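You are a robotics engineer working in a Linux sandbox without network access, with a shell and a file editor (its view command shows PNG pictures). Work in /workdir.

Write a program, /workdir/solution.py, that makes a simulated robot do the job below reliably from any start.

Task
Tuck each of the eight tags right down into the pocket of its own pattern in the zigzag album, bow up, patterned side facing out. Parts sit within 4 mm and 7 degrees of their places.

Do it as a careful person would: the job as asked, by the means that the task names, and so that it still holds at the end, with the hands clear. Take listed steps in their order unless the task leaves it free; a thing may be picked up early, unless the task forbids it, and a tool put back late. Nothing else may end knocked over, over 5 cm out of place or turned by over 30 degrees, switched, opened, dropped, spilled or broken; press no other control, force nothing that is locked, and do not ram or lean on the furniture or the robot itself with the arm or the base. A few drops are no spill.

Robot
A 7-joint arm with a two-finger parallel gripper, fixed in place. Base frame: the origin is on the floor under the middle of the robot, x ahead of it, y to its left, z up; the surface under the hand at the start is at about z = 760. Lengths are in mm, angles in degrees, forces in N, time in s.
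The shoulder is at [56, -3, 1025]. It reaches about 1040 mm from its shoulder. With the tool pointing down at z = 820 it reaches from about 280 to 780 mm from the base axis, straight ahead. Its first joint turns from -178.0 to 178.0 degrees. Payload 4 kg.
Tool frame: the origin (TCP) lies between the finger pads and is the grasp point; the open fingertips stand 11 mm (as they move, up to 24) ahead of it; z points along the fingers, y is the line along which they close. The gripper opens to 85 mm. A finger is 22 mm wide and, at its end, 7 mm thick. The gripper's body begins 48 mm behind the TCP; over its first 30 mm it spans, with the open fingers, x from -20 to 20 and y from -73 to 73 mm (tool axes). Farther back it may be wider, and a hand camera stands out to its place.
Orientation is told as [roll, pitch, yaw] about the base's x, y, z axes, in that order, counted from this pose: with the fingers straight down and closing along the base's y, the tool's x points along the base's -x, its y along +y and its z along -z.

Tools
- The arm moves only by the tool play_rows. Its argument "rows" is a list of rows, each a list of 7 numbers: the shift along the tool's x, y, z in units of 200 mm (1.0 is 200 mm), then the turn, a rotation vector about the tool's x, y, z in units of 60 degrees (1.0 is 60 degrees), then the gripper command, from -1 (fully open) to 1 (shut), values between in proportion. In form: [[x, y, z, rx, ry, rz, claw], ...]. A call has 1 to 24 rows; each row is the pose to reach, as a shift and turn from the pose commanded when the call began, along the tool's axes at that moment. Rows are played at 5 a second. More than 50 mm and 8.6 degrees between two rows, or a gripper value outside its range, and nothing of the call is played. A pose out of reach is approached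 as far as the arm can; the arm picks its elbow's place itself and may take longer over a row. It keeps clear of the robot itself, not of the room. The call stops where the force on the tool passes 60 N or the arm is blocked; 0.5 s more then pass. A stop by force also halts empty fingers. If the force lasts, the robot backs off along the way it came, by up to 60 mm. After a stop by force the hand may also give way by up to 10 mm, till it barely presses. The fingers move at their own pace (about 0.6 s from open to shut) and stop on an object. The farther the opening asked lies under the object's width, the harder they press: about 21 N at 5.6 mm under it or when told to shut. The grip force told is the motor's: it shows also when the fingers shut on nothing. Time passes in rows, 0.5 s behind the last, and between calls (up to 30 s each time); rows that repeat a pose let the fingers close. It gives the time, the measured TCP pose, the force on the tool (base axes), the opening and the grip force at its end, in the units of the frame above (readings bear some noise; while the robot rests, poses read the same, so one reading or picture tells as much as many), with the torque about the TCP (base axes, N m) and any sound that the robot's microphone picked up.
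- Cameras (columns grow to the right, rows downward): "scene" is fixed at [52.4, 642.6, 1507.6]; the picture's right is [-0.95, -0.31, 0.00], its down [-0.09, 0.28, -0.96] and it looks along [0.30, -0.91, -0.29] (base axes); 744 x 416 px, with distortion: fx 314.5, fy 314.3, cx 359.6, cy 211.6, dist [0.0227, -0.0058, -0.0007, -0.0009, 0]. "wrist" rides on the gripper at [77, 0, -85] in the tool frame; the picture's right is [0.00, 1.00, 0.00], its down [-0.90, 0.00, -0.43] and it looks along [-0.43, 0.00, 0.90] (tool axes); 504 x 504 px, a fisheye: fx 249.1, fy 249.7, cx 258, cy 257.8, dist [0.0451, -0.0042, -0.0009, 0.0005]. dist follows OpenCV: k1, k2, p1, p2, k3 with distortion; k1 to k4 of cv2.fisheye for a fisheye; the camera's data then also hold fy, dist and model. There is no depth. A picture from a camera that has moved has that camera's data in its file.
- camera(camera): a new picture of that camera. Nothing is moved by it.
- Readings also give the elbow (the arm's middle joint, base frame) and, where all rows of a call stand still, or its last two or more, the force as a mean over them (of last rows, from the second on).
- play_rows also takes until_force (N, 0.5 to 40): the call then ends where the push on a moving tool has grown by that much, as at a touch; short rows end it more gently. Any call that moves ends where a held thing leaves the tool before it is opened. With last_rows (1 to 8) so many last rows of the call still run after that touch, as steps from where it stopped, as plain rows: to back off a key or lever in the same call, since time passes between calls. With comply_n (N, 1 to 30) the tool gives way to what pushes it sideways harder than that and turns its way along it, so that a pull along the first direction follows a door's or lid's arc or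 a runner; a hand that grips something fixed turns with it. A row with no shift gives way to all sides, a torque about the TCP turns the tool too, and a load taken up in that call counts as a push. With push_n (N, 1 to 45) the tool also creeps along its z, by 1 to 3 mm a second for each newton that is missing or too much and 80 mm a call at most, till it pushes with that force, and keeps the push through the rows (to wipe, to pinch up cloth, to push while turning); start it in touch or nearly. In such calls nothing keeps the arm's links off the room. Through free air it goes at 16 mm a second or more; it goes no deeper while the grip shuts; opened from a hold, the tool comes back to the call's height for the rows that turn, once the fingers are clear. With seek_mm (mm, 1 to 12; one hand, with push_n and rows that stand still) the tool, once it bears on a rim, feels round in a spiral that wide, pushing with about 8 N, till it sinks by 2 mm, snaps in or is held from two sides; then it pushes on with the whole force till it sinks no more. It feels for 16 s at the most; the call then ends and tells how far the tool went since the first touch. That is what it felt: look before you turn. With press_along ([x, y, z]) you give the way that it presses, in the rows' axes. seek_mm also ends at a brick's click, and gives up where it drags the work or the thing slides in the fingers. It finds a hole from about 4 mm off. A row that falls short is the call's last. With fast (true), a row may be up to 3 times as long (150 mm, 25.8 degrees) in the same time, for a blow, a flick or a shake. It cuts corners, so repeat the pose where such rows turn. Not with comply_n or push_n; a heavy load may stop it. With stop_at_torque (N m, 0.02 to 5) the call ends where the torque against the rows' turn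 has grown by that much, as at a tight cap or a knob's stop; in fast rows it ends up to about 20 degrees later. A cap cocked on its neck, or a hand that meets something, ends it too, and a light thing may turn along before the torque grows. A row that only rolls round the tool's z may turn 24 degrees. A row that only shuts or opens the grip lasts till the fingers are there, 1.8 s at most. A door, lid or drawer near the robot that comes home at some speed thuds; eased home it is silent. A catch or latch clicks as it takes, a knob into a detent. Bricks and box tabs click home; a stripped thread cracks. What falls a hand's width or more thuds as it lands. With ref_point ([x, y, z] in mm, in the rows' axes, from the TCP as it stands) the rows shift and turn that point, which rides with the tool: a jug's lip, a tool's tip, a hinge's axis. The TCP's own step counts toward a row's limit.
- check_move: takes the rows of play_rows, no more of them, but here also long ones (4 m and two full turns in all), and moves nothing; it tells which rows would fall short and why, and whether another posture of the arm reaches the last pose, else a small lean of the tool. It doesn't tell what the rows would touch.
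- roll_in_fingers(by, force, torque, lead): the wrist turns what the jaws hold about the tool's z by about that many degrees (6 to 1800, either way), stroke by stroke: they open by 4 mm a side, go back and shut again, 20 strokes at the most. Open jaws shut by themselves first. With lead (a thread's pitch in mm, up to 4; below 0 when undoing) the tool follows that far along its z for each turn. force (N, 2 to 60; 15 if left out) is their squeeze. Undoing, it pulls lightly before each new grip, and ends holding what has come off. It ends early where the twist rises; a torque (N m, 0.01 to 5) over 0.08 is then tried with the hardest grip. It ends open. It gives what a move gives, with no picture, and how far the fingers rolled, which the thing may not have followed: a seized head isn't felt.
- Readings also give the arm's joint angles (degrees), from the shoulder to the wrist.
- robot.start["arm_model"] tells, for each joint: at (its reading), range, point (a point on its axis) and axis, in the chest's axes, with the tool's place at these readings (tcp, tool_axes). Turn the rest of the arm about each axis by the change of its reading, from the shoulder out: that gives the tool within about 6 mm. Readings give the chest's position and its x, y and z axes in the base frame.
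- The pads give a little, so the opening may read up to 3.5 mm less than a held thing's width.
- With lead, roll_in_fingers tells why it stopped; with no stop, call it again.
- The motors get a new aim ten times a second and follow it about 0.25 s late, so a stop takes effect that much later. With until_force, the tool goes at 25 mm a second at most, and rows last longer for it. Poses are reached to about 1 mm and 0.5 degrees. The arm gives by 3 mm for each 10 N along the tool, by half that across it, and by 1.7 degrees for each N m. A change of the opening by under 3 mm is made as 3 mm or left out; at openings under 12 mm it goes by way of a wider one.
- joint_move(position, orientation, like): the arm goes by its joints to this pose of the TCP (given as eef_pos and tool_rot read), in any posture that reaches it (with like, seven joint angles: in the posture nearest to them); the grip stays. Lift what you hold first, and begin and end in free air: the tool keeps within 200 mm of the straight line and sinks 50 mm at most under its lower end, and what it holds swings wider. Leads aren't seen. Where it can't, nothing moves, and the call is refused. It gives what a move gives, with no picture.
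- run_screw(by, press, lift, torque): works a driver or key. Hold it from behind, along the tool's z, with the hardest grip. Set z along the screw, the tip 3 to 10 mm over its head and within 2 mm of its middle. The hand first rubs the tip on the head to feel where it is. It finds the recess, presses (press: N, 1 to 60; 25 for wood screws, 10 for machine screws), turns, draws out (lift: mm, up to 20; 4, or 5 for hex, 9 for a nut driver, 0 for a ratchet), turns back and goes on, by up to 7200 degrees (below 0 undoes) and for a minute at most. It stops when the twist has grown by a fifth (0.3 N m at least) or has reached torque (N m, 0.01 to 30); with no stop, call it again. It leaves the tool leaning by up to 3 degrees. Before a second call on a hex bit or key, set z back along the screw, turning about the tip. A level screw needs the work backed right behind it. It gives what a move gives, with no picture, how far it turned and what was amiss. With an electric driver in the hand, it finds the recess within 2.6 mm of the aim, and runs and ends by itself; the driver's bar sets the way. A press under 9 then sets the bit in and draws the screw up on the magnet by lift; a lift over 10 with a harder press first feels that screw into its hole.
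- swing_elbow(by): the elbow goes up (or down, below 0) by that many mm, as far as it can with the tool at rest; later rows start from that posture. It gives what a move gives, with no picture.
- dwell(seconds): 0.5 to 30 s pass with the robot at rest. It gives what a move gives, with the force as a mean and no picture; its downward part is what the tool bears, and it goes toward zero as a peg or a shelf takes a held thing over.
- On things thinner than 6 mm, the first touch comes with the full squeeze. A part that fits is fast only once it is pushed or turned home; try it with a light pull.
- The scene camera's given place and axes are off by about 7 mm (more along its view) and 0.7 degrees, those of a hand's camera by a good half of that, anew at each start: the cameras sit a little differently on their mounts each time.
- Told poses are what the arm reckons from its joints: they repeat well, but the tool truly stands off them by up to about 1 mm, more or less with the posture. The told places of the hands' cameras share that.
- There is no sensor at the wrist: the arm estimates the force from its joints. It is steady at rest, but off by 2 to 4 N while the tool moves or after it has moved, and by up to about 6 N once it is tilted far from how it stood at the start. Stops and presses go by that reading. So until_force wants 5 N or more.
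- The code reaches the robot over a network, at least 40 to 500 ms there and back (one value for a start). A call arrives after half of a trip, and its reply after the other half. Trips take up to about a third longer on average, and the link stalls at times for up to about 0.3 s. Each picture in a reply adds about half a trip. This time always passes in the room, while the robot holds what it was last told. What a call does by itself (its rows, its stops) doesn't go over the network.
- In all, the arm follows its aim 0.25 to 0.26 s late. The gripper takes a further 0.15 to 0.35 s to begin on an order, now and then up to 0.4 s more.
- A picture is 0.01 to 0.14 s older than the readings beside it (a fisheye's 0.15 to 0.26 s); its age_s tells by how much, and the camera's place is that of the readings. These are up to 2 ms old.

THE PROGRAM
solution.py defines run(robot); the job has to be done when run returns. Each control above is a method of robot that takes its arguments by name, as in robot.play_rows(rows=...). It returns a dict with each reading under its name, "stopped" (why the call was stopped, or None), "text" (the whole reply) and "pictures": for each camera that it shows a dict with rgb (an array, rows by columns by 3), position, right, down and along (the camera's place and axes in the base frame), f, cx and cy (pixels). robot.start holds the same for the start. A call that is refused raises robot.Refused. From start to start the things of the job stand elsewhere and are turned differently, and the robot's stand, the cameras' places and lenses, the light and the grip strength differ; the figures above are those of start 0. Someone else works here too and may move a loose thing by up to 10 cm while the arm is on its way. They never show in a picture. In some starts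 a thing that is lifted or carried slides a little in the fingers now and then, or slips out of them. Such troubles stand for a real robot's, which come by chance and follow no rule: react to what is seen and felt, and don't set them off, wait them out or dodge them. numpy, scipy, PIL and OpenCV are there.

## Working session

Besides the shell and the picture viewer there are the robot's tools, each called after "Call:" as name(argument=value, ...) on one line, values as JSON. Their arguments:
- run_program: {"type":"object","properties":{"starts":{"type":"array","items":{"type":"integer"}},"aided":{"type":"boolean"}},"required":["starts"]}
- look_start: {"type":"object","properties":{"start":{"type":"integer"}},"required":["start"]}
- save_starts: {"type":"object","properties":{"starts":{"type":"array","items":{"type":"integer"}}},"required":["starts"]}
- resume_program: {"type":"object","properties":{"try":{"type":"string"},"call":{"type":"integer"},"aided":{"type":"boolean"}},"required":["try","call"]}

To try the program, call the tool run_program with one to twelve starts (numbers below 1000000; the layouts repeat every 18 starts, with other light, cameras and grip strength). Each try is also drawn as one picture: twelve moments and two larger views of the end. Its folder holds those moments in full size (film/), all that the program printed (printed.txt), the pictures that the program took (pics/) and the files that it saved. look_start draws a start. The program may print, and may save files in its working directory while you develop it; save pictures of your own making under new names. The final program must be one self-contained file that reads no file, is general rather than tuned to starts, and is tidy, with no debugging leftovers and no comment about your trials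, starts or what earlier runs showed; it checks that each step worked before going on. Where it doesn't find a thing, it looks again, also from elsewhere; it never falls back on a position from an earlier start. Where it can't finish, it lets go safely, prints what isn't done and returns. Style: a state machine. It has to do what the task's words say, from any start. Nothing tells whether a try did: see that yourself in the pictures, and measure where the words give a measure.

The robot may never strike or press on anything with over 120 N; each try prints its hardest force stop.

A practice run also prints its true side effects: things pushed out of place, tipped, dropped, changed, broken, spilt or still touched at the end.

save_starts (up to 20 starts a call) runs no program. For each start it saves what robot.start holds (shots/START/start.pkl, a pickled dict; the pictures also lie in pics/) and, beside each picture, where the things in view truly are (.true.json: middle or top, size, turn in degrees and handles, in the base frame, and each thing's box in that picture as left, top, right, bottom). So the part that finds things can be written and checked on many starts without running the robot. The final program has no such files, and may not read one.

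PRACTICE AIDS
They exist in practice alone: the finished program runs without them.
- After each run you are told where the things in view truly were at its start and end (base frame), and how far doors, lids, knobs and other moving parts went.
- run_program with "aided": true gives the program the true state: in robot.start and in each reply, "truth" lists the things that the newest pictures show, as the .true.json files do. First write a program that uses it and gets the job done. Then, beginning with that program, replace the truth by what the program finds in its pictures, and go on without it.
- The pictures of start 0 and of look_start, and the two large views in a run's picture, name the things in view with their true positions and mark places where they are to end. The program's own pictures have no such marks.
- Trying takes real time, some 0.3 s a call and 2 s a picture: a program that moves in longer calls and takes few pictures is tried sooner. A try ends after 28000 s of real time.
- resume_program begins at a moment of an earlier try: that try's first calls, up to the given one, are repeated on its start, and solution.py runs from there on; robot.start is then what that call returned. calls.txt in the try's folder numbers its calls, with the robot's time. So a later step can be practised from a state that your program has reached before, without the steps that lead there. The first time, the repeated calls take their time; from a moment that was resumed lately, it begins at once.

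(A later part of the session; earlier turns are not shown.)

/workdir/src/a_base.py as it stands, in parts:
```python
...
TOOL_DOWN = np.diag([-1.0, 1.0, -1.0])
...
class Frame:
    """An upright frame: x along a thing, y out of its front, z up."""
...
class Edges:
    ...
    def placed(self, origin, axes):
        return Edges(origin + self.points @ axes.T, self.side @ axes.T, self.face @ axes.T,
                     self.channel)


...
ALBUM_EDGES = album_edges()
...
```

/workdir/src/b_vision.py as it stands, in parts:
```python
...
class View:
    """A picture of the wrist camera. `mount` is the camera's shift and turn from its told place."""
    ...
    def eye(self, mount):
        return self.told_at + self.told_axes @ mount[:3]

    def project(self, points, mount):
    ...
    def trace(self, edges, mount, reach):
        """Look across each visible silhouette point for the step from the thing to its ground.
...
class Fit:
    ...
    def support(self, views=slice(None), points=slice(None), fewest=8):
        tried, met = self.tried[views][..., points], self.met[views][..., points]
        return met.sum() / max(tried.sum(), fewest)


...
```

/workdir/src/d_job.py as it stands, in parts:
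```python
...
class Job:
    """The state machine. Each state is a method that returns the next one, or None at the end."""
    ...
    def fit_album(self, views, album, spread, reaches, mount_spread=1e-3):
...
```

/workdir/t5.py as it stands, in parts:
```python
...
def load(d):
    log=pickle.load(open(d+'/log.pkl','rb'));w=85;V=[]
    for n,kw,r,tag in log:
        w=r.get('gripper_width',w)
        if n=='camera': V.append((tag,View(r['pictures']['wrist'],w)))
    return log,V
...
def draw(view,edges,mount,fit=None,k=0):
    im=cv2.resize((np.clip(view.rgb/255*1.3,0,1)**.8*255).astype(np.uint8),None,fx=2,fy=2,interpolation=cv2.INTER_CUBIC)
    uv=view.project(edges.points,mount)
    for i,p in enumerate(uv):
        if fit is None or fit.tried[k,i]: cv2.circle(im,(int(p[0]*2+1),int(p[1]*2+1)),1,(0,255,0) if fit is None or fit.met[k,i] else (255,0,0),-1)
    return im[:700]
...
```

```bash
cd /workdir; cat src/c_arm.py src/d_job.py src/z_dev.py t5.py
```

```text
# ---------------------------------------------------------------- moving

class Arm:
    """Moves the tool through poses and keeps track of the pose that it is commanded to."""

    def __init__(self, robot):
        self.robot = robot
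        self.reading = robot.start
        self.offsets = []
        self.note_offset(View(robot.start["pictures"]["wrist"], FULL_OPENING))
        self.opening = FULL_OPENING
        self.aim_at, self.aim_axes = self.position, self.axes
        self.pose = Pose(self.position, self.reading["tool_rot"][2])
        model = robot.start["arm_model"]
        shoulder, elbow, wrist = (np.array(model["point"][i]) for i in (1, 3, 5))
        self.span = np.linalg.norm(elbow - shoulder) + np.linalg.norm(wrist - elbow)
        self.hand_length = np.linalg.norm(np.array(model["tcp"]) - wrist)
        self.shoulder = np.array(robot.start["chest position"]) + (*model["point"][0][:2], shoulder[2])

    def note_offset(self, view):
        self.offsets.append(np.array(self.reading["eef_pos"]) - view.tool_at)

    @property
    def position(self):
        """The measured place of the tool, as the camera's data count it."""
        return np.array(self.reading["eef_pos"]) - np.mean(self.offsets, 0)

    @property
    def axes(self):
        return Rotation.from_euler("xyz", self.reading["tool_rot"], degrees=True).as_matrix() @ TOOL_DOWN

    @property
    def width(self):
        return self.reading["gripper_width"]

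    def stretch(self, pose):
        """The distance from shoulder to wrist, as a share of the arm's span."""
        return np.linalg.norm(pose.pos - pose.axes[:, 2] * self.hand_length - self.shoulder) / self.span

    def reaches(self, *poses):
        return all(0.38 < self.stretch(pose) < 0.975 for pose in poses)

    def within_reach(self, pose):
        """The pose, shifted level towards or away from the shoulder until the arm reaches it."""
        for _ in range(60):
            if self.reaches(pose):
                break
            outward = (pose.pos - self.shoulder) * (1, 1, 0)
            pose = pose.shifted(outward / np.linalg.norm(outward) * (-5 if self.stretch(pose) > 0.5 else 5))
        return pose

    def move(self, *goals, step=40.0, opening=None, rest=1, touch=None):
        """Go straight through the goals. Returns False where the arm was stopped on the way."""
        if opening is not None:
            self.opening = opening
        path, last = [], self.pose
        for goal in goals:
            angle = np.linalg.norm([goal.heading - last.heading, goal.lean - last.lean, goal.roll - last.roll])
            count = int(np.ceil(max(np.linalg.norm(goal.pos - last.pos) / step, angle / 7.5, 1)))
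            path += [last.towards(goal, (i + 1) / count) for i in range(count)]
            last = goal
        path += [last] * rest
        for first in range(0, len(path), 22):
            if not self.play(path[first:first + 22], touch):
                return False
        return True

    def play(self, path, touch):
        claw = 1.0 - 2.0 * self.opening / FULL_OPENING
        rows = []
        for pose in path:
            shift = (pose.pos - self.aim_at) @ self.aim_axes / 200.0
            twist = Rotation.from_matrix(self.aim_axes.T @ pose.axes).as_rotvec(degrees=True) / 60.0
            rows.append([float(value) for value in (*shift, *twist, claw)])
        self.reading = self.robot.play_rows(rows=rows, **({"until_force": touch} if touch else {}))
        if not self.reading["stopped"] and np.linalg.norm(self.position - path[-1].pos) < 15:
            self.pose, self.aim_at, self.aim_axes = path[-1], path[-1].pos, path[-1].axes
            return True
        ends = [self.pose, *path]
        passed = [a.towards(b, share) for a, b in zip(ends, path) for share in np.linspace(0, 1, 21)]
        self.pose = min(passed, key=lambda pose: np.linalg.norm(pose.pos - self.position)
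                        + 100 * np.linalg.norm(pose.axes - self.axes))
        if np.linalg.norm(self.pose.pos - self.position) > 3:
            self.pose = replace(self.pose, pos=self.position)
        self.aim_at, self.aim_axes = self.pose.pos, self.pose.axes
        return False

    def unfold(self, position):
        """Take the plain posture, elbow up and wrist in the middle of its turn."""
        self.move(replace(self.pose, pos=position), opening=FULL_OPENING)
        pose = Pose(position, bearing(position) + 180.0)
        orientation = [0.0, 0.0, (pose.heading + 180.0) % 360.0 - 180.0]
        self.reading = self.robot.joint_move(
            position=[float(value) for value in position + np.mean(self.offsets, 0)],
            orientation=orientation, like=[bearing(position), 10.0, 0.0, 90.0, 0.0, 80.0, 0.0])
        self.pose, self.aim_at, self.aim_axes = pose, pose.pos, pose.axes

    def look(self, free=True):
        """Take a picture; in free air it also corrects the reckoning of the commanded pose."""
        view = View(self.robot.camera(camera="wrist")["pictures"]["wrist"], self.width)
        self.note_offset(view)
        if free:
            self.aim_at = self.aim_at + 0.5 * (view.tool_at - self.aim_at)
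            twist = Rotation.from_matrix(view.tool_axes @ self.aim_axes.T).as_rotvec(degrees=True)
            self.aim_axes = turn(twist, 0.5) @ self.aim_axes
        return view

    def look_from(self, eye, heading, lean=0.0):
        self.move(self.within_reach(pose_with(CAMERA_AT, eye, heading, lean)))
        return self.look()


# ---------------------------------------------------------------- the job

@dataclass
class Tag:
    """A tag in the batten: where it stands in its slot, how it faces and where it belongs."""
    slot: int
    shift: float = 0.0
    tilt: float = 0.0
    turned: bool = False
    pocket: int = -1
    front: Swatch = None
    tries: int = 0


@dataclass
class Hold:
    """How the hand holds a tag: its heading from the print's own frame, its lean, the tag's foot."""
    heading: float
    lean: float
    foot: np.ndarray = field(default_factory=lambda: np.zeros(3))

    def pose(self, frame, along=0.0, out=0.0, up=0.0, tilt=0.0):
        """The tool pose that puts the foot there, the tag's top tilted `tilt` out of the front."""
        roll = tilt if self.heading == 0 else -tilt
        return pose_with(self.foot, frame.at(along, out, up), frame.yaw + self.heading, self.lean, roll)


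def planned_hold(heading, lean):
    depth = 21.0 - 0.2 * abs(lean)
    down_the_tag = turn(Y, -lean) @ UP
    return Hold(heading, lean, UP * (FINGER_TIP - depth / 2) + down_the_tag * (TAG_HEIGHT - depth / 2))


class Job:
    """The state machine. Each state is a method that returns the next one, or None at the end."""

    SURVEY_PLACES = ((490, 0), (430, -200), (430, 200), (560, -100))
    CARRY_HEIGHT = SLOT_FLOOR + TAG_HEIGHT + BOW_HEIGHT + 12
    READY_OPENING = 26.0

    def __init__(self, robot):
        self.robot = robot
        self.arm = Arm(robot)
        self.mount = np.zeros(6)
        self.album = self.batten = None
        self.pockets = []
        self.tags = []
        self.tucked = set()
        self.tag = self.hold = None
        self.visits = {}

    def run(self):
        state = self.begin
        while state:
            self.visits[state.__name__] = self.visits.get(state.__name__, 0) + 1
            self.robot.tag = state.__name__  # DEV
            state = state()

    # -- finding the things

    def begin(self):
        self.arm.unfold(np.array([420.0, 0.0, TABLE_Z + 320]))
        return self.survey

    def overview(self, number):
        x, y = self.SURVEY_PLACES[number % len(self.SURVEY_PLACES)]
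        self.rise()
        return [self.arm.look_from(np.array([x + 70, y - 35, TABLE_Z + 400]), 225.0),
                self.arm.look_from(np.array([x - 70, y + 35, TABLE_Z + 380]), 315.0, -10.0)]

    def rise(self, height=200.0):
        lacking = TABLE_Z + height - self.arm.pose.pos[2]
        if lacking > 0:
            self.arm.move(self.arm.within_reach(self.arm.pose.shifted(UP * lacking)))

    def survey(self):
        if self.visits["survey"] > 6:
            return self.give_up("the album was not found")
        views = self.overview(self.visits["survey"] - 1)
        album = search_table(views, self.mount, ALBUM_EDGES, TABLE_Z, np.arange(0.0, 360.0, 2.0))
        fit = self.fit_album(views, album, (8, 8, 3), (8, 4, 2), mount_spread=1.0)
        print('survey', fit.support(), self.album)  # DEV
        if fit.support(fewest=50) < 0.7:
            return self.survey
        self.batten = self.search_batten(views)
        return self.calibrate

    def fit_album(self, views, album, spread, reaches, mount_spread=1e-3):
        mount = self.mount

        def model(values):
            frame = album.child(values[0], values[1], values[3] * 0.1, values[2])
            return ALBUM_EDGES.placed(frame.origin, frame.axes), mount + values[4:]

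        fit = fit_edges(views, model, [*spread, *(mount_spread * np.array([2, 5, 5, 5, 0.6, 0.6, 0.6]))], reaches)
        values = fit.values
        self.album, self.mount = album.child(values[0], values[1], values[3] * 0.1, values[2]), mount + values[4:]
        return fit

    def look_at(self, frame, eye, heading, lean=0.0):
        return self.arm.look_from(frame.at(*eye), frame.yaw + heading, lean)

    def calibrate(self):
        """Pictures of the album with the hand turned all round fix both album and camera."""
        stations = (((105, 135, 240), -90, -15), ((-105, 135, 240), -90, -15), ((0, 10, 250), 180, 0),
                    ((40, -20, 270), 90, 0), ((-100, 15, 250), 0, -20), ((-60, 15, 260), 0, 0))
        views = [self.look_at(self.album, *station) for station in stations]
        fit = self.fit_album(views, self.album, (10, 10, 3), (14, 8, 4, 2), mount_spread=1.0)
        print('calibrate', [round(fit.support(k), 2) for k in range(len(views))], self.album, self.mount)  # DEV
        if min(fit.support(k) for k in range(len(views))) < 0.7:
            self.mount = np.zeros(6)
            return self.survey
        self.pockets = []
        for pocket in range(COUNT):
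            frame = pocket_frame(self.album, pocket)
            self.pockets.append(Swatch(self.nearest(views[:2], frame.origin), self.mount,
                                       frame.at(0, POCKET_FRONT), frame.axes, 23, (27, 77)))
        return self.read_tags

    def nearest(self, views, point):
        return min(views, key=lambda view: np.linalg.norm(view.eye(self.mount) - point))

    def search_batten(self, views):
        """The batten's frame, its front turned away from the album's front."""
        here = Frame(np.zeros(3), 0.0)
        slots = [tag.slot for tag in self.tags] if self.tucked else range(COUNT)
        edges = Edges.join([BATTEN_EDGES] + [STANDING_TAG_EDGES.placed(*self.stance(here, Tag(slot)))
                                             for slot in slots])
        return search_table(views, self.mount, edges, self.album.origin[2],
                            self.album.yaw + np.arange(-90.0, 90.0, 1.5))

    def find_batten(self):
        if self.visits["find_batten"] > 8:
            return self.give_up("the batten was not found")
        self.batten = self.search_batten(self.overview(self.visits["find_batten"] - 1))
        return self.read_tags

    @staticmethod
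    def stance(batten, tag):
        """The foot of a tag that stands in the batten, and its axes with y to the batten's front."""
        slot = slot_frame(batten, tag.slot)
        return slot.at(tag.shift, 0, SLOT_FLOOR), slot.axes @ turn(X, tag.tilt)

    def fit_batten(self, views, tags, reaches):
        """Fit the batten and the tags in it. Returns the fit, both as fitted, and the tags' supports."""
        def unpack(values):
            return (self.batten.child(values[0], values[1], 0, values[2]),
                    [replace(tag, shift=values[3 + 2 * i], tilt=tag.tilt + values[4 + 2 * i])
                     for i, tag in enumerate(tags)])

        def model(values):
            batten, standing = unpack(values)
            return Edges.join([BATTEN_EDGES.placed(batten.origin, batten.axes)]
                              + [STANDING_TAG_EDGES.placed(*self.stance(batten, tag)) for tag in standing]), self.mount

        fit = fit_edges(views, model, [8, 8, 2] + [1, 3] * len(tags), reaches)
        first, each = len(BATTEN_EDGES.points), len(STANDING_TAG_EDGES.points)
        supports = [fit.support(points=slice(first + i * each, first + (i + 1) * each)) for i in range(len(tags))]
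        return (fit, *unpack(fit.values), supports)

    def face(self, view, tag, back=False):
        foot, axes = self.stance(self.batten, tag)
        return Swatch(view, self.mount, foot, axes @ turn(UP, 180 * back), 17, (36, 90))

    def read_tags(self):
        """Look at the tags from both sides; match the printed side of each with a pocket."""
        backs = [self.look_at(self.batten, (along, -110, 240), 90, -10) for along in (-100, 100)]
        fronts = [self.look_at(self.batten, (along, 120, 240), -90, -10) for along in (100, -100)]
        fit, self.batten, tags, supports = self.fit_batten(fronts, [Tag(slot) for slot in range(COUNT)], (10, 6, 4, 3, 2))
        print('read', np.round(supports, 2), self.batten, np.round([t.tilt for t in tags], 1))  # DEV
        tags = [tag for tag, support in zip(tags, supports) if support > 0.5]
        empty = [pocket for pocket in range(COUNT) if pocket not in self.tucked]
        if len(tags) != len(empty):
            return self.find_batten
        costs = []
        for tag in tags:
            foot = self.stance(self.batten, tag)[0]
            tag.front = self.face(self.nearest(fronts, foot), tag)
            back = self.face(self.nearest(backs, foot), tag, back=True)
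            sides = np.array([[side.unlikeness(self.pockets[pocket]) for pocket in empty] for side in (tag.front, back)])
            tag.turned = bool(sides[1].min() - back.contrast < sides[0].min() - tag.front.contrast)
            costs.append(sides[int(tag.turned)])
        rows, columns = linear_sum_assignment(costs)
        for row, column in zip(rows, columns):
            tags[row].pocket = empty[column]
        print('match', [(t.slot, t.turned, t.pocket) for t in tags], np.round(np.array(costs)[rows, columns], 2))  # DEV
        if np.array(costs)[rows, columns].max() > 0.75:
            return self.find_batten
        self.tags = tags
        return self.choose

    # -- taking a tag

    def print_frame(self, tag):
        """The upright frame of a tag in its slot, its front the printed side."""
        return slot_frame(self.batten, tag.slot).child(tag.shift, yaw=180.0 * tag.turned)

    def choose(self):
        """Fill the far pockets first, so that a leaning hand has no tucked tag under it."""
        if not self.tags:
            return self.park
        self.tag = max(self.tags, key=lambda tag: np.linalg.norm(pocket_frame(self.album, tag.pocket).origin[:2]))
        pocket, slot = pocket_frame(self.album, self.tag.pocket), self.print_frame(self.tag)
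        towards_robot = 0.0 if pocket.axes[:2, 0] @ pocket.origin[:2] > 0 else 180.0
        for lean in np.arange(0.0, -41.0, -5.0):
            self.hold = planned_hold(towards_robot, lean)
            if self.arm.reaches(self.hold.pose(slot, up=SLOT_FLOOR), self.hold.pose(slot, up=self.CARRY_HEIGHT),
                                self.hold.pose(pocket, out=35, up=self.CARRY_HEIGHT),
                                self.hold.pose(pocket, up=POCKET_MOUTH + 12)):
                print('choose', self.tag.slot, self.tag.pocket, self.hold)  # DEV
                return self.locate
        return self.give_up("a pocket or a tag is out of reach")

    def locate(self):
        """Look at the tag from the side and from above, just before it is gripped."""
        self.tag.tries += 1
        if self.tag.tries > 4:
            return self.give_up("a tag could not be taken")
        slot = slot_frame(self.batten, self.tag.slot)
        self.rise()
        self.arm.opening = self.READY_OPENING
        side = self.look_at(slot, (0, 110, 230), self.hold.heading + 180 * self.tag.turned)
        if not self.confirm_tag([side]):
            return self.find_batten
        self.arm.move(self.hold.pose(self.print_frame(self.tag), up=SLOT_FLOOR + 40))
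        if not self.confirm_tag([side, self.arm.look()]):
            return self.find_batten
        return self.grip

    def confirm_tag(self, views):
        near = [tag for tag in self.tags if abs(tag.slot - self.tag.slot) <= 1]
        fit, batten, fitted, supports = self.fit_batten(views, near, (6, 4, 3, 2))
        index = [tag.slot for tag in near].index(self.tag.slot)
        on_batten = [fit.support(k, slice(0, len(BATTEN_EDGES.points))) for k in range(len(views))]
        print('confirm', np.round(supports, 2), np.round(on_batten, 2), np.round(fit.values, 1))  # DEV
        if supports[index] < 0.45 or min(on_batten) < 0.3:
            return False
        self.batten, self.tag.shift, self.tag.tilt = batten, fitted[index].shift, fitted[index].tilt
        return True

    def grip(self):
        frame = self.print_frame(self.tag)
        grip = self.hold.pose(frame, up=SLOT_FLOOR)
        if not self.arm.move(grip, step=8, touch=10):
            self.arm.move(grip.shifted(UP * 40))
            return self.locate
        self.arm.move(grip, opening=0.0, rest=4)
        if not 0.7 < self.arm.width < 3.5:
            self.arm.move(grip, opening=self.READY_OPENING, rest=3)
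            self.arm.move(grip.shifted(UP * 40))
            return self.locate
        self.arm.look(free=False)
        self.arm.move(grip.shifted(UP * 28), step=7, rest=0)
        self.arm.move(self.hold.pose(frame, up=self.CARRY_HEIGHT))
        self.arm.look()
        self.tags = [tag for tag in self.tags if tag is not self.tag]
        return self.carry

    # -- tucking it in

    def carry(self):
        pocket = pocket_frame(self.album, self.tag.pocket)
        self.arm.move(self.hold.pose(pocket, out=60, up=self.CARRY_HEIGHT))
        self.arm.look()
        if self.arm.width < 0.7:
            print('LOST')
            return self.choose
        self.arm.move(self.hold.pose(pocket, out=35, up=self.CARRY_HEIGHT),
                      self.hold.pose(pocket, out=15, up=POCKET_MOUTH + 10, tilt=3), step=20)
        return self.align

    def align(self):
        view = self.arm.look()
        before = self.album
        fit = self.fit_album([view], self.album, (1.0, 2.0, 0.3), (6, 3, 2))
        print('align', round(fit.support(), 2), fit.tried.sum(), np.round(fit.values[:3], 2), self.arm.reading['joint angles'])  # DEV
        if self.arm.width < 0.7:
            print('LOST')
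            return self.choose
        return self.insert

    def insert(self):
        pocket = pocket_frame(self.album, self.tag.pocket)
        pressed = PANEL_THICK / 2 + TAG_THICK / 2 - 2.0
        for along in (0, 2.5, -2.5, 5, -5):
            self.arm.move(self.hold.pose(pocket, along, pressed, POCKET_MOUTH + 6, tilt=3), step=5)
            entered = self.hold.pose(pocket, along, pressed, POCKET_MOUTH - 8, tilt=3)
            self.arm.move(entered, step=2, touch=8)
            print('enter', along, np.round(self.arm.position - entered.pos, 1), self.arm.reading['contact_force'])  # DEV
            self.arm.look(free=False)
            if self.arm.position[2] - entered.pos[2] < 3:
                break
            self.arm.move(self.hold.pose(pocket, along, pressed, POCKET_MOUTH + 6, tilt=3), step=5)
        else:
            return self.give_up("a tag does not go in")
        self.arm.move(self.hold.pose(pocket, along, POCKET_MIDDLE, POCKET_MOUTH - 14),
                      self.hold.pose(pocket, along, POCKET_MIDDLE, POCKET_FLOOR + 4), step=5, touch=9, rest=0)
        seated = self.hold.pose(pocket, along, POCKET_MIDDLE, POCKET_FLOOR)
        self.arm.move(seated.shifted(-UP * 5), step=2, touch=8)
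        print('seat', np.round(self.arm.position - seated.pos, 1), self.arm.reading['contact_force'], self.arm.reading['stopped'])  # DEV
        self.arm.move(seated.shifted(UP * (self.arm.position[2] - seated.pos[2] + 0.5)))
        return self.release

    def release(self):
        self.arm.move(self.arm.pose, opening=16.0, rest=3)
        self.arm.move(self.arm.pose.shifted(UP * 45), step=15)
        self.tucked.add(self.tag.pocket)
        self.robot.tag = 'verify'  # DEV
        self.look_at(pocket_frame(self.album, self.tag.pocket), (0, 110, 260), self.hold.heading)
        return self.choose

    # -- ending

    def give_up(self, why):
        print("Not done:", why)
        return self.park

    def park(self):
        self.rise()
        self.arm.opening = FULL_OPENING
        for along in (100, -100):
            self.look_at(self.album, (along, 135, 260), -90, -15)
        return None


def run(robot):
    Job(robot).run()

# DEV
import pickle as _pickle
class _Logged:
    def __init__(self, robot):
        self._r = robot; self.start = robot.start; self.Refused = robot.Refused
        self.log = [('start', {}, robot.start, '')]; self.tag = ''
    def __getattr__(self, name):
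        f = getattr(self._r, name)
        def call(**kw):
            r = f(**kw); self.log.append((name, kw, r, self.tag)); return r
        return call
_run = run
def run(robot):
    r = _Logged(robot)
    import contextlib
    np.set_printoptions(precision=2, suppress=True, linewidth=200)
    try:
        with open('dev.txt', 'w') as f, contextlib.redirect_stdout(f):
            _run(r)
    finally:
        _pickle.dump(r.log, open('log.pkl', 'wb'))
import pickle,sys,time
from solution import *
from PIL import Image
np.set_printoptions(precision=2,suppress=True,linewidth=200)
def load(d):
    log=pickle.load(open(d+'/log.pkl','rb'));w=85;V=[]
    for n,kw,r,tag in log:
        w=r.get('gripper_width',w)
        if n=='camera': V.append((tag,View(r['pictures']['wrist'],w)))
    return log,V
def standing(batten,shift,tilt,slot):
    f=slot_frame(batten,slot); return STANDING_TAG_EDGES.placed(f.at(shift,0,SLOT_FLOOR),f.axes@turn(X,tilt))
def draw(view,edges,mount,fit=None,k=0):
    im=cv2.resize((np.clip(view.rgb/255*1.3,0,1)**.8*255).astype(np.uint8),None,fx=2,fy=2,interpolation=cv2.INTER_CUBIC)
    uv=view.project(edges.points,mount)
    for i,p in enumerate(uv):
        if fit is None or fit.tried[k,i]: cv2.circle(im,(int(p[0]*2+1),int(p[1]*2+1)),1,(0,255,0) if fit is None or fit.met[k,i] else (255,0,0),-1)
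    return im[:700]
if __name__=='__main__':
  ims=[]
  for d in sys.argv[1:]:
    log,V=load(d);S=[v for t,v in V if t=='survey'];m0=np.zeros(6)
    t0=time.time();A=search_table(S,m0,ALBUM_EDGES,760,np.arange(0,360,2.));t1=time.time()
    O=Frame(np.zeros(3),0.)
    full=Edges.join([BATTEN_EDGES]+[standing(O,0,0,i) for i in range(8)])
    B=search_table(S,m0,full,760,np.arange(-45,135,1.5));t2=time.time()
    B2=search_table(S,m0,BATTEN_EDGES,760,np.arange(-45,135,1.5))
    print(d,A.at(0,3.5),A.yaw,B.origin,B.yaw,B2.origin,B2.yaw,t1-t0,t2-t1)
    W=[v for t,v in V if t[0]=='a']
    def model(x):
        f=A.child(x[6],x[7],x[9],x[8]); e=ALBUM_EDGES.placed(np.zeros(3),np.eye(3)); e.points=e.points*(1+x[10],1+x[10],1); return e.placed(f.origin,f.axes),x[:6]
    t0=time.time();F=fit_edges(W,model,[5,5,5,.6,.6,.6,10,10,3,3,.01],(20,10,5,3,2));x=F.values;mount=x[:6]
    A1=A.child(x[6],x[7],x[9],x[8])
    print('  cal',x[:6],A1.at(0,3.5),round(A1.yaw,2),'w',round(111.8*(1+x[10]),2),[round(F.support(k),2) for k in range(len(W))],F.tried.sum(1),time.time()-t0)
    for names in (('tfront',),('tfront','tback'),('tside',)):
        W=[v for t,v in V if t in names]
        def model(x):
            f=Frame(np.array([*B.origin[:2],A1.origin[2]]),B.yaw).child(x[0],x[1],0,x[2])
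            return Edges.join([BATTEN_EDGES.placed(f.origin,f.axes)]+[standing(f,x[3+i],x[11+i],i) for i in range(8)]),mount
        t0=time.time();F=fit_edges(W,model,[8,8,2]+[1]*8+[3]*8,(10,6,4,3,2));x=F.values;f=B.child(x[0],x[1],0,x[2])
        nb=len(BATTEN_EDGES.points);nt=len(STANDING_TAG_EDGES.points)
        print('  ',f.origin[:2],round(f.yaw,2),x[3:11],x[11:],round(F.support(points=slice(0,nb)),2),np.array([F.support(points=slice(nb+i*nt,nb+i*nt+nt)) for i in range(8)]),round(time.time()-t0,1))
        if len(names)==2 and d==sys.argv[1]: ims+=[draw(W[k],model(x)[0],mount,F,k) for k in (0,2)]
  Image.fromarray(np.vstack(ims)).save('v/a.png')
```

```bash
cd /workdir; ls runs/007_start2 runs/007_start2/film runs/007_start2/pics | head -60; cat runs/007_start2/printed.txt | head; python3 - <<'E'
import pickle
log=pickle.load(open('runs/007_start2/log.pkl','rb'))
r=log[0][2]
print(r.keys())
for t in r['truth']: print(t)
E
```

```text
runs/007_start2:
calls.txt
dev.txt
film
film.png
log.pkl
pics
printed.txt
solution.py

runs/007_start2/film:
00_0s.png
01_31s.png
02_48s.png
03_74s.png
04_98s.png
05_120s.png
06_152s.png
07_180s.png
08_227s.png
09_283s.png
10_334s.png
11_405s.png

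runs/007_start2/pics:
000_scene.json
000_scene.png
000_wrist.json
000_wrist.png
005_wrist.json
005_wrist.png
008_wrist.json
008_wrist.png
010_wrist.json
010_wrist.png
013_wrist.json
013_wrist.png
015_wrist.json
015_wrist.png
018_wrist.json
018_wrist.png
020_wrist.json
020_wrist.png
023_wrist.json
023_wrist.png
028_wrist.json
028_wrist.png
031_wrist.json
031_wrist.png
033_wrist.json
033_wrist.png
036_wrist.json
036_wrist.png
038_wrist.json
038_wrist.png
041_wrist.json
041_wrist.png
043_wrist.json
043_wrist.png
046_wrist.json
dict_keys(['stopped', 'text', 'clock', 'eef_pos', 'tool_rot', 'contact_force', 'torque', 'gripper_width', 'gripper_force', 'joint angles', 'elbow', 'chest position', 'chest axes', 'truth', 'pictures', 'arm_model'])
{'name': 'teal pocket tag', 'centre': [692.0, 0.0, 822.0], 'size': [42.0, 2.0, 113.0], 'yaw': -137.0, 'tilt': 3, 'foot_top_z': [766.0, 879.0]}
{'name': 'pink pocket tag', 'centre': [613.0, -67.0, 822.0], 'size': [42.0, 2.0, 113.0], 'yaw': -137.0, 'tilt': 3, 'foot_top_z': [766.0, 879.0]}
{'name': 'yellow pocket tag', 'centre': [764.0, 75.0, 822.0], 'size': [42.0, 2.0, 113.0], 'yaw': -137.0, 'tilt': 3, 'foot_top_z': [766.0, 879.0]}
{'name': 'black pocket tag', 'centre': [537.0, -138.0, 822.0], 'size': [42.0, 2.0, 113.0], 'yaw': 43.0, 'tilt': 3, 'foot_top_z': [766.0, 879.0]}
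{'name': 'purple pocket tag', 'centre': [730.0, 35.0, 822.0], 'size': [42.0, 2.0, 113.0], 'yaw': -137.0, 'tilt': 3, 'foot_top_z': [766.0, 879.0]}
{'name': 'green pocket tag', 'centre': [499.0, -174.0, 822.0], 'size': [42.0, 2.0, 113.0], 'yaw': -137.0, 'tilt': 3, 'foot_top_z': [766.0, 879.0]}
{'name': 'red pocket tag', 'centre': [578.0, -107.0, 822.0], 'size': [42.0, 2.0, 113.0], 'yaw': -137.0, 'tilt': 3, 'foot_top_z': [766.0, 879.0]}
{'name': 'blue pocket tag', 'centre': [654.0, -36.0, 822.0], 'size': [42.0, 2.0, 113.0], 'yaw': 43.0, 'tilt': 3, 'foot_top_z': [766.0, 879.0]}
{'name': 'album cover', 'centre': [566.0, -497.0, 822.0], 'handles': [[557.0, -405.0, 865.0]], 'moves': 'turns', 'axis': [0.0, 0.0, -1.0], 'pivot': [571.0, -600.0, 822.0], 'now': 139.3, 'shut_open': [0.0, 194.0]}
{'name': 'metal table lamp', 'centre': [802.0, -400.0, 1081.0], 'size': [140.0, 140.0, 643.0], 'yaw': -135.0, 'tilt': 0, 'foot_top_z': [760.0, 1403.0]}
{'name': 'pocket album', 'centre': [704.0, -138.0, 812.0], 'size': [440.0, 85.0, 104.0], 'yaw': -135.0, 'tilt': 0, 'foot_top_z': [760.0, 864.0]}
{'name': 'slotted batten', 'centre': [633.0, -52.0, 773.0], 'size': [430.0, 50.0, 26.0], 'yaw': -137.0, 'tilt': 0, 'foot_top_z': [760.0, 786.0]}
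{'name': 'lamp button', 'centre': [756.0, -412.0, 789.0], 'handles': [[756.0, -412.0, 795.0]], 'moves': 'slides', 'axis': [0.0, 0.0, -1.0], 'now': -0.0, 'shut_open': [0.0, 4.0]}
{'name': 'dotted tag', 'centre': [525.0, -641.0, 840.0], 'size': [70.0, 3.0, 129.0], 'yaw': -135.0, 'tilt': 0, 'foot_top_z': [776.0, 904.0]}
{'name': 'lamp shade', 'centre': [802.0, -400.0, 1289.0], 'moves': 'turns', 'axis': [0.0, 0.0, 1.0], 'pivot': [802.0, -400.0, 1372.0], 'now': 0.0, 'shut_open': [0.0, 360.0]}
{'name': 'scrapbook album', 'centre': [519.0, -676.0, 822.0], 'size': [204.0, 55.0, 125.0], 'yaw': -135.0, 'tilt': 0, 'foot_top_z': [760.0, 885.0]}
```

View /workdir/runs/007_start2/film.png

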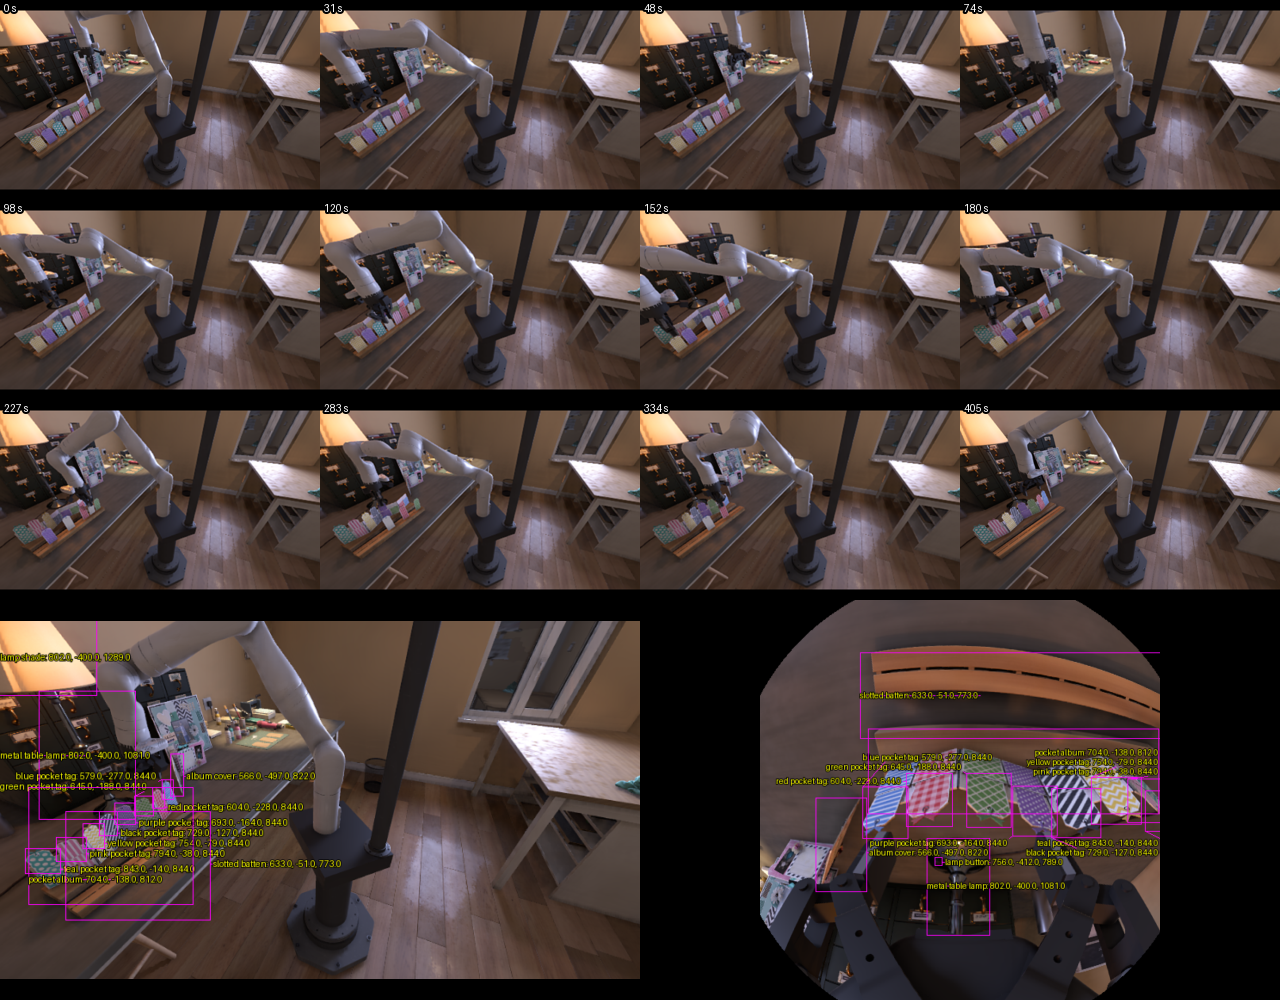

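```bash
cd /workdir; cat > t7.py <<'E'
from t5 import *
log,V=load(sys.argv[1])
C=[v for t,v in V if t=='calibrate']
print(len(C))
class J: pass
j=J(); j.mount=np.zeros(6)
ims=[]
for g in range(len(C)//6):
    views=C[6*g:6*g+6]
    A=Frame(np.array([711.12,-136.73,760.]),44.7)
    j.mount=np.array([0.7,3.6,6.22,-.25,-.06,-.27]); A=Frame(np.array([707.38,-140.64,760.05]),45.01)
    fit=Job.fit_album(j,views,A,(10,10,3),(3,2),1.0)
    print(j.album,j.mount,[round(fit.support(k),2) for k in range(6)],fit.tried.sum(1))
    if g==0:
        ims=[draw(views[k],ALBUM_EDGES.placed(j.album.origin,j.album.axes),j.mount,fit,k) for k in (3,4,5,2)]
Image.fromarray(np.vstack([np.hstack(ims[:2]),np.hstack(ims[2:])])).resize((1512,1050)).save('v/a.png')
E
python3 t7.py runs/007_start2
```

```text
18
Frame(origin=array([ 707.5 , -140.63,  760.06]), yaw=np.float64(44.794660669639114)) [ 0.57  3.56  6.41 -0.18 -0.07 -0.07] [np.float64(1.0), np.float64(1.0), np.float64(1.0), np.float64(1.0), np.float64(1.0), np.float64(0.58)] [35 30 23 57 27 24]
Frame(origin=array([ 707.59, -140.54,  760.08]), yaw=np.float64(45.00367507200681)) [ 0.13  5.15  6.17  0.24  0.05 -0.18] [np.float64(1.0), np.float64(1.0), np.float64(1.0), np.float64(1.0), np.float64(1.0), np.float64(1.0)] [28 19 24 58 28 24]
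Frame(origin=array([ 707.38, -140.65,  760.09]), yaw=np.float64(45.01430839700775)) [ 0.7   3.61  6.18 -0.26 -0.06 -0.27] [np.float64(1.0), np.float64(1.0), np.float64(1.0), np.float64(1.0), np.float64(1.0), np.float64(0.92)] [36 26 24 57 27 25]
```

View /workdir/v/a.png

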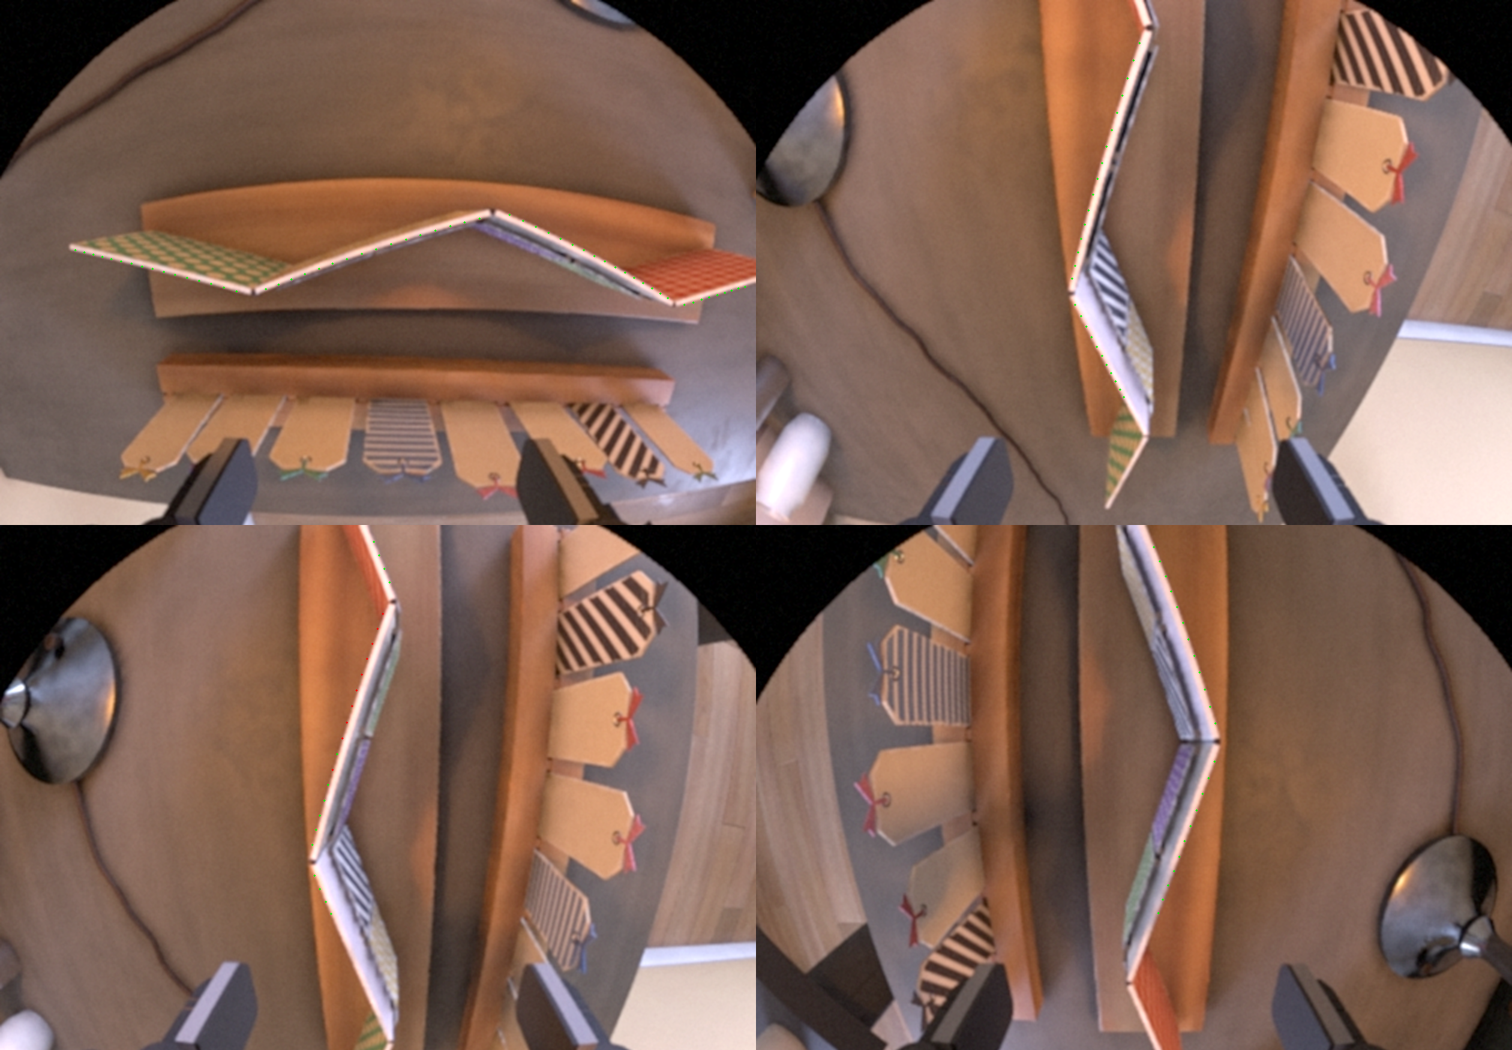

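```bash
cd /workdir; python3 - <<'E'
from t5 import *
log,V=load('runs/007_start2')
prev=None
for i,(n,kw,r,tag) in enumerate(log[:75]):
    if n=='camera':
        v=View(r['pictures']['wrist'],85)
        p=r['pictures']['wrist']
        e=Rotation.from_matrix(v.tool_axes@TOOL_DOWN.T).as_euler('xyz',degrees=True)
        print(i,tag,'cam',np.round(v.tool_at-np.array(prev['eef_pos']),1),np.round(e-prev['tool_rot'],2),p.get('age_s'),prev['eef_pos'],prev['joint angles'],prev['stopped'],prev['contact_force'])
    elif 'eef_pos' in r: prev=r
print(log[5][2].keys(), log[5][2]['pictures']['wrist'].keys())
E
```

```text
4 survey cam [ 0.4 -0.4 -0.3] [ 0.02  0.1  -0.08] 0.236 [505.1, -90.1, 1074.6] [-13.3, 19.7, -2.3, 77.0, 0.5, 83.2, 56.2] None [-0.4, -0.1, 0.0]
6 survey cam [ 0.9 -0.2 -0.4] [-0.02  0.04 -0.06] 0.233 [483.4, -28.3, 1070.1] [-14.4, 11.9, -19.6, 90.3, 12.3, 72.5, 127.2] None [1.4, 0.7, 1.4]
8 calibrate cam [ 1.  -0.1 -0.3] [ 0.02  0.03 -0.1 ] 0.257 [757.6, -34.9, 938.3] [-3.1, 52.8, -14.3, 46.3, 24.0, 73.1, 124.7] None [2.3, 0.6, 2.2]
10 calibrate cam [ 1.  -0.2  0.1] [-0.03  0.02 -0.03] 0.242 [608.3, -183.1, 937.8] [-24.9, 34.1, -17.2, 83.7, 22.7, 52.7, 134.1] None [0.2, 0.4, -0.8]
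12 calibrate cam [ 0.8 -0.3 -0.3] [0.02 0.09 0.02] 0.226 [648.6, -183.6, 925.2] [-17.5, 47.8, -0.2, 55.7, 0.1, 76.6, 62.0] None [-0.2, -0.3, 0.8]
14 calibrate cam [ 0.5 -0.2 -0.4] [-0.07 -0.   -0.03] 0.257 [698.4, -67.1, 945.5] [0.2, 51.9, 18.2, 44.5, -14.1, 85.3, -32.7] None [-0.2, -0.2, -0.3]
16 calibrate cam [ 1.2 -0.2  0.1] [-0.01  0.01 -0.05] 0.24 [701.0, -124.8, 956.8] [-8.4, 45.5, 24.9, 60.5, -38.3, 73.1, -99.5] None [0.4, -0.6, -0.4]
18 calibrate cam [1.3 0.4 0.3] [-0.02 -0.03 -0.07] 0.236 [711.5, -114.3, 935.1] [-0.9, 56.9, 32.1, 38.5, -26.5, 89.1, -115.0] None [0.2, 0.2, -0.3]
22 survey cam [ 0.6 -0.1 -0.2] [ 0.02  0.04 -0.09] 0.233 [444.1, -289.1, 1074.7] [-37.0, 23.5, 0.1, 71.4, 0.0, 85.1, 82.3] None [-0.9, 0.0, -0.9]
24 survey cam [ 0.7 -0.4 -0.2] [ 0.06  0.04 -0.02] 0.23 [423.9, -229.2, 1069.9] [-44.2, 10.3, -16.6, 92.0, 6.4, 68.4, 161.2] None [-1.0, -2.8, 1.3]
26 calibrate cam [ 0.9 -0.4 -0.2] [-0.    0.01 -0.  ] 0.254 [742.2, -36.3, 937.9] [-3.8, 50.4, -14.6, 51.4, 24.0, 70.9, 123.7] None [-0.8, -1.0, 0.3]
28 calibrate cam [ 0.9 -0.2 -0.3] [-0.01  0.03 -0.03] 0.252 [592.4, -183.4, 937.5] [-26.1, 32.3, -17.5, 87.0, 22.3, 51.2, 134.3] None [0.9, 0.3, 0.9]
30 calibrate cam [ 0.6 -0.3 -0.1] [ 0.    0.06 -0.02] 0.246 [633.6, -184.3, 925.2] [-17.3, 45.4, 1.5, 60.3, -1.2, 74.3, 63.1] None [-0.2, -0.5, 0.2]
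32 calibrate cam [ 0.8 -0.2 -0.1] [-0.05  0.04 -0.05] 0.253 [683.3, -69.0, 944.2] [1.4, 49.4, 20.5, 50.4, -15.7, 82.6, -30.9] None [-0.9, -0.7, 0.2]
34 calibrate cam [0.6 0.2 0.2] [-0.02 -0.02 -0.02] 0.247 [684.8, -125.4, 957.2] [-5.2, 43.9, 31.0, 65.3, -42.1, 72.9, -95.7] None [0.9, -0.9, 0.0]
36 calibrate cam [ 0.6 -0.2 -0.4] [ 0.04 -0.05 -0.03] 0.256 [696.3, -114.8, 935.5] [2.3, 54.8, 37.9, 45.1, -29.8, 87.0, -112.0] None [1.6, -0.8, -0.2]
40 survey cam [ 0.6 -0.3 -0.1] [-0.03  0.02 -0.1 ] 0.256 [444.2, 110.4, 1076.0] [15.0, 12.2, -1.1, 87.1, 0.2, 80.5, 29.1] None [-0.3, -0.2, -0.1]
42 survey cam [ 0.6 -0.6 -0.2] [ 0.05 -0.02 -0.07] 0.23 [424.1, 170.9, 1070.1] [17.8, 11.9, -18.2, 90.2, 13.8, 77.3, 96.8] None [-0.1, -0.5, 0.5]
44 calibrate cam [ 0.4 -0.3 -0.1] [ 0.01 -0.01 -0.08] 0.233 [755.5, -38.2, 937.3] [-1.1, 52.1, -7.8, 47.1, 18.5, 72.0, 126.7] None [0.4, 1.1, 0.7]
46 calibrate cam [ 1.  -0.  -0.3] [ 0.06 -0.02 -0.03] 0.252 [604.4, -184.0, 937.7] [-20.3, 32.8, -8.9, 84.5, 16.1, 51.2, 138.7] None [1.0, -1.1, 1.1]
48 calibrate cam [ 0.2 -0.4  0. ] [-0.01  0.08  0.02] 0.226 [645.6, -185.1, 924.2] [-14.3, 47.3, 7.7, 56.8, -5.6, 76.3, 65.3] None [-1.4, -0.9, 0.1]
50 calibrate cam [ 0.5 -0.1 -0.2] [-0.08  0.02  0.04] 0.256 [696.8, -69.8, 944.9] [2.8, 52.1, 26.8, 45.8, -21.1, 85.6, -29.5] None [-0.3, -2.3, 0.2]
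52 calibrate cam [1.  0.  0.1] [ 0.03 -0.06 -0.02] 0.254 [697.8, -127.2, 956.9] [-4.1, 46.6, 35.2, 61.4, -45.5, 76.0, -96.1] None [0.4, -1.4, -1.8]
54 calibrate cam [ 1.  -0.2 -0. ] [ 0.03 -0.   -0.08] 0.239 [708.9, -114.9, 934.5] [1.9, 57.7, 41.5, 39.8, -33.9, 90.3, -112.4] None [-0.6, -0.1, 0.3]
56 read_tags cam [ 0.4  0.1 -0.3] [-0.04 -0.03 -0.04] 0.226 [572.8, -127.7, 930.4] [-5.6, 42.1, 22.5, 69.0, -18.9, 81.2, -18.3] None [-0.3, 0.0, -0.4]
58 read_tags cam [ 0.3 -0.2 -0.3] [-0.11  0.01 -0.07] 0.255 [703.7, 9.5, 929.2] [1.9, 60.8, 19.9, 29.4, -23.6, 99.1, -39.7] None [-0.1, -0.2, 1.4]
61 read_tags cam [ 0.7 -0.5 -0. ] [ 0.01  0.01 -0.1 ] 0.236 [685.5, 44.6, 930.0] [7.1, 44.5, -1.9, 62.3, 10.2, 68.0, 121.0] None [-1.4, -0.6, -0.1]
63 read_tags cam [ 1.2 -0.5 -0.3] [-0.08 -0.03 -0.02] 0.231 [538.9, -91.6, 930.0] [-8.4, 25.5, -2.0, 97.3, 9.5, 49.9, 133.8] None [-0.6, 0.2, -1.5]
67 locate cam [ 1.3  0.1 -0.4] [-0.04 -0.05 -0.03] 0.23 [670.9, 136.4, 904.4] [33.0, 56.8, 54.5, 56.7, -43.3, 83.8, -126.7] None [-1.4, 0.0, -0.2]
69 locate cam [1.1 0.2 0.3] [0.01 0.02 0.05] 0.231 [685.3, -2.3, 918.9] [15.6, 44.7, 46.8, 81.8, -60.6, 65.2, -91.0] None [1.2, -0.2, -2.0]
72 grip cam [0.9 0.1 0.4] [-0.06 -0.04 -0.04] 0.251 [685.2, -1.8, 878.1] [14.6, 47.4, 44.3, 84.3, -63.4, 61.3, -86.6] None [2.2, -0.7, -0.7]Traceback (most recent call last):
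  File "<stdin>", line 11, in <module>
KeyError: 'wrist'
```

```bash
cd /workdir; cat >> t7.py <<'E'
for g in range(len(C)//6):
  print('set',g)
  for k,v in enumerate(C[6*g:6*g+6]):
    A=Frame(np.array([707.38,-140.64,760.05]),45.01);m=np.array([0.7,3.6,6.22,-.25,-.06,-.27])
    e=ALBUM_EDGES.placed(A.origin,A.axes)
    idx,found,normal,step=v.trace(e,m,4)
    miss=((v.project(e.points[idx],m)-found)*normal).sum(1)
    s=''
    for p in range(8):
        sel=idx//16==p
        if sel.sum(): 
            te=v.eye(m)-e.points[idx[sel]]
            s+=f' e{p}: n{sel.sum()} {np.median(miss[sel]):+.2f}±{miss[sel].std():.2f} st{np.median(step[sel]):.0f} g{(te*e.side[idx[sel]]).sum(1).mean():.0f} |'
    print(k,s)
E
python3 t7.py runs/007_start2 | tail -22; nproc; df -h /workdir | tail -1
```

```text
Frame(origin=array([ 707.38, -140.65,  760.09]), yaw=np.float64(45.01430839700775)) [ 0.7   3.61  6.18 -0.26 -0.06 -0.27] [np.float64(1.0), np.float64(1.0), np.float64(1.0), np.float64(1.0), np.float64(1.0), np.float64(0.92)] [36 26 24 57 27 25]
set 0
0  e1: n9 -0.42±0.12 st41 g-39 | e3: n16 -0.72±0.13 st34 g-174 | e5: n5 -1.08±0.06 st37 g-105 | e7: n5 -1.49±0.06 st37 g-108 |
1  e1: n4 -0.11±0.04 st32 g-105 | e3: n5 +0.25±0.04 st30 g-110 | e5: n15 +0.00±0.11 st34 g-171 | e7: n5 -0.68±0.02 st30 g-44 |
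2  e3: n11 +0.02±0.05 st32 g-26 | e5: n12 -0.13±0.05 st36 g-27 |
3  e0: n9 +0.90±0.04 st35 g-77 | e3: n16 -0.19±0.11 st41 g-19 | e4: n16 +0.03±0.15 st37 g-11 | e6: n16 -0.07±0.11 st38 g-49 |
4  e3: n16 +0.01±0.09 st37 g-6 | e5: n11 -0.86±0.10 st36 g-60 |
5  e0: n4 +0.01±0.05 st30 g-20 | e3: n16 +1.36±0.15 st34 g-18 | e5: n4 +0.16±0.07 st31 g-48 |
set 1
0  e1: n15 -0.34±0.14 st40 g-52 | e3: n13 -0.52±0.09 st34 g-180 |
1  e5: n15 +0.06±0.10 st32 g-185 | e7: n5 -0.75±0.01 st31 g-51 |
2  e3: n13 +0.03±0.09 st32 g-32 | e5: n11 -0.14±0.06 st36 g-40 |
3  e0: n9 +0.80±0.03 st34 g-65 | e3: n16 -0.07±0.10 st40 g-24 | e5: n16 +0.06±0.06 st40 g-3 | e6: n16 +0.14±0.10 st37 g-45 |
4  e1: n2 -0.31±0.04 st39 g-9 | e3: n16 +0.43±0.21 st37 g-14 | e5: n9 -0.14±0.10 st37 g-75 |
5  e0: n6 +0.06±0.08 st40 g-6 | e3: n16 +1.21±0.19 st34 g-25 | e5: n2 +0.61±0.15 st38 g-62 |
set 2
0  e1: n11 +0.04±0.07 st41 g-40 | e3: n15 +0.05±0.05 st34 g-173 | e5: n5 +0.01±0.04 st39 g-105 | e7: n5 -0.48±0.03 st35 g-107 |
1  e1: n3 -0.03±0.06 st33 g-108 | e3: n3 +0.51±0.03 st31 g-111 | e5: n15 -0.02±0.09 st35 g-173 | e7: n5 -0.36±0.03 st31 g-45 |
2  e3: n12 +0.16±0.06 st32 g-26 | e5: n12 -0.08±0.05 st35 g-29 |
3  e0: n9 +0.69±0.02 st34 g-77 | e3: n16 -0.16±0.10 st38 g-17 | e4: n16 -0.25±0.15 st37 g-11 | e6: n16 -0.03±0.10 st36 g-51 |
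4  e0: n1 +1.00±0.00 st47 g-6 | e3: n16 -0.21±0.12 st38 g-6 | e5: n10 -0.64±0.13 st37 g-62 |
5  e0: n5 -0.10±0.09 st28 g-18 | e3: n16 +0.96±0.15 st34 g-19 | e5: n4 +0.37±0.09 st32 g-51 |
2
/dev/vda        252G  1.6G   80G   2% /
```

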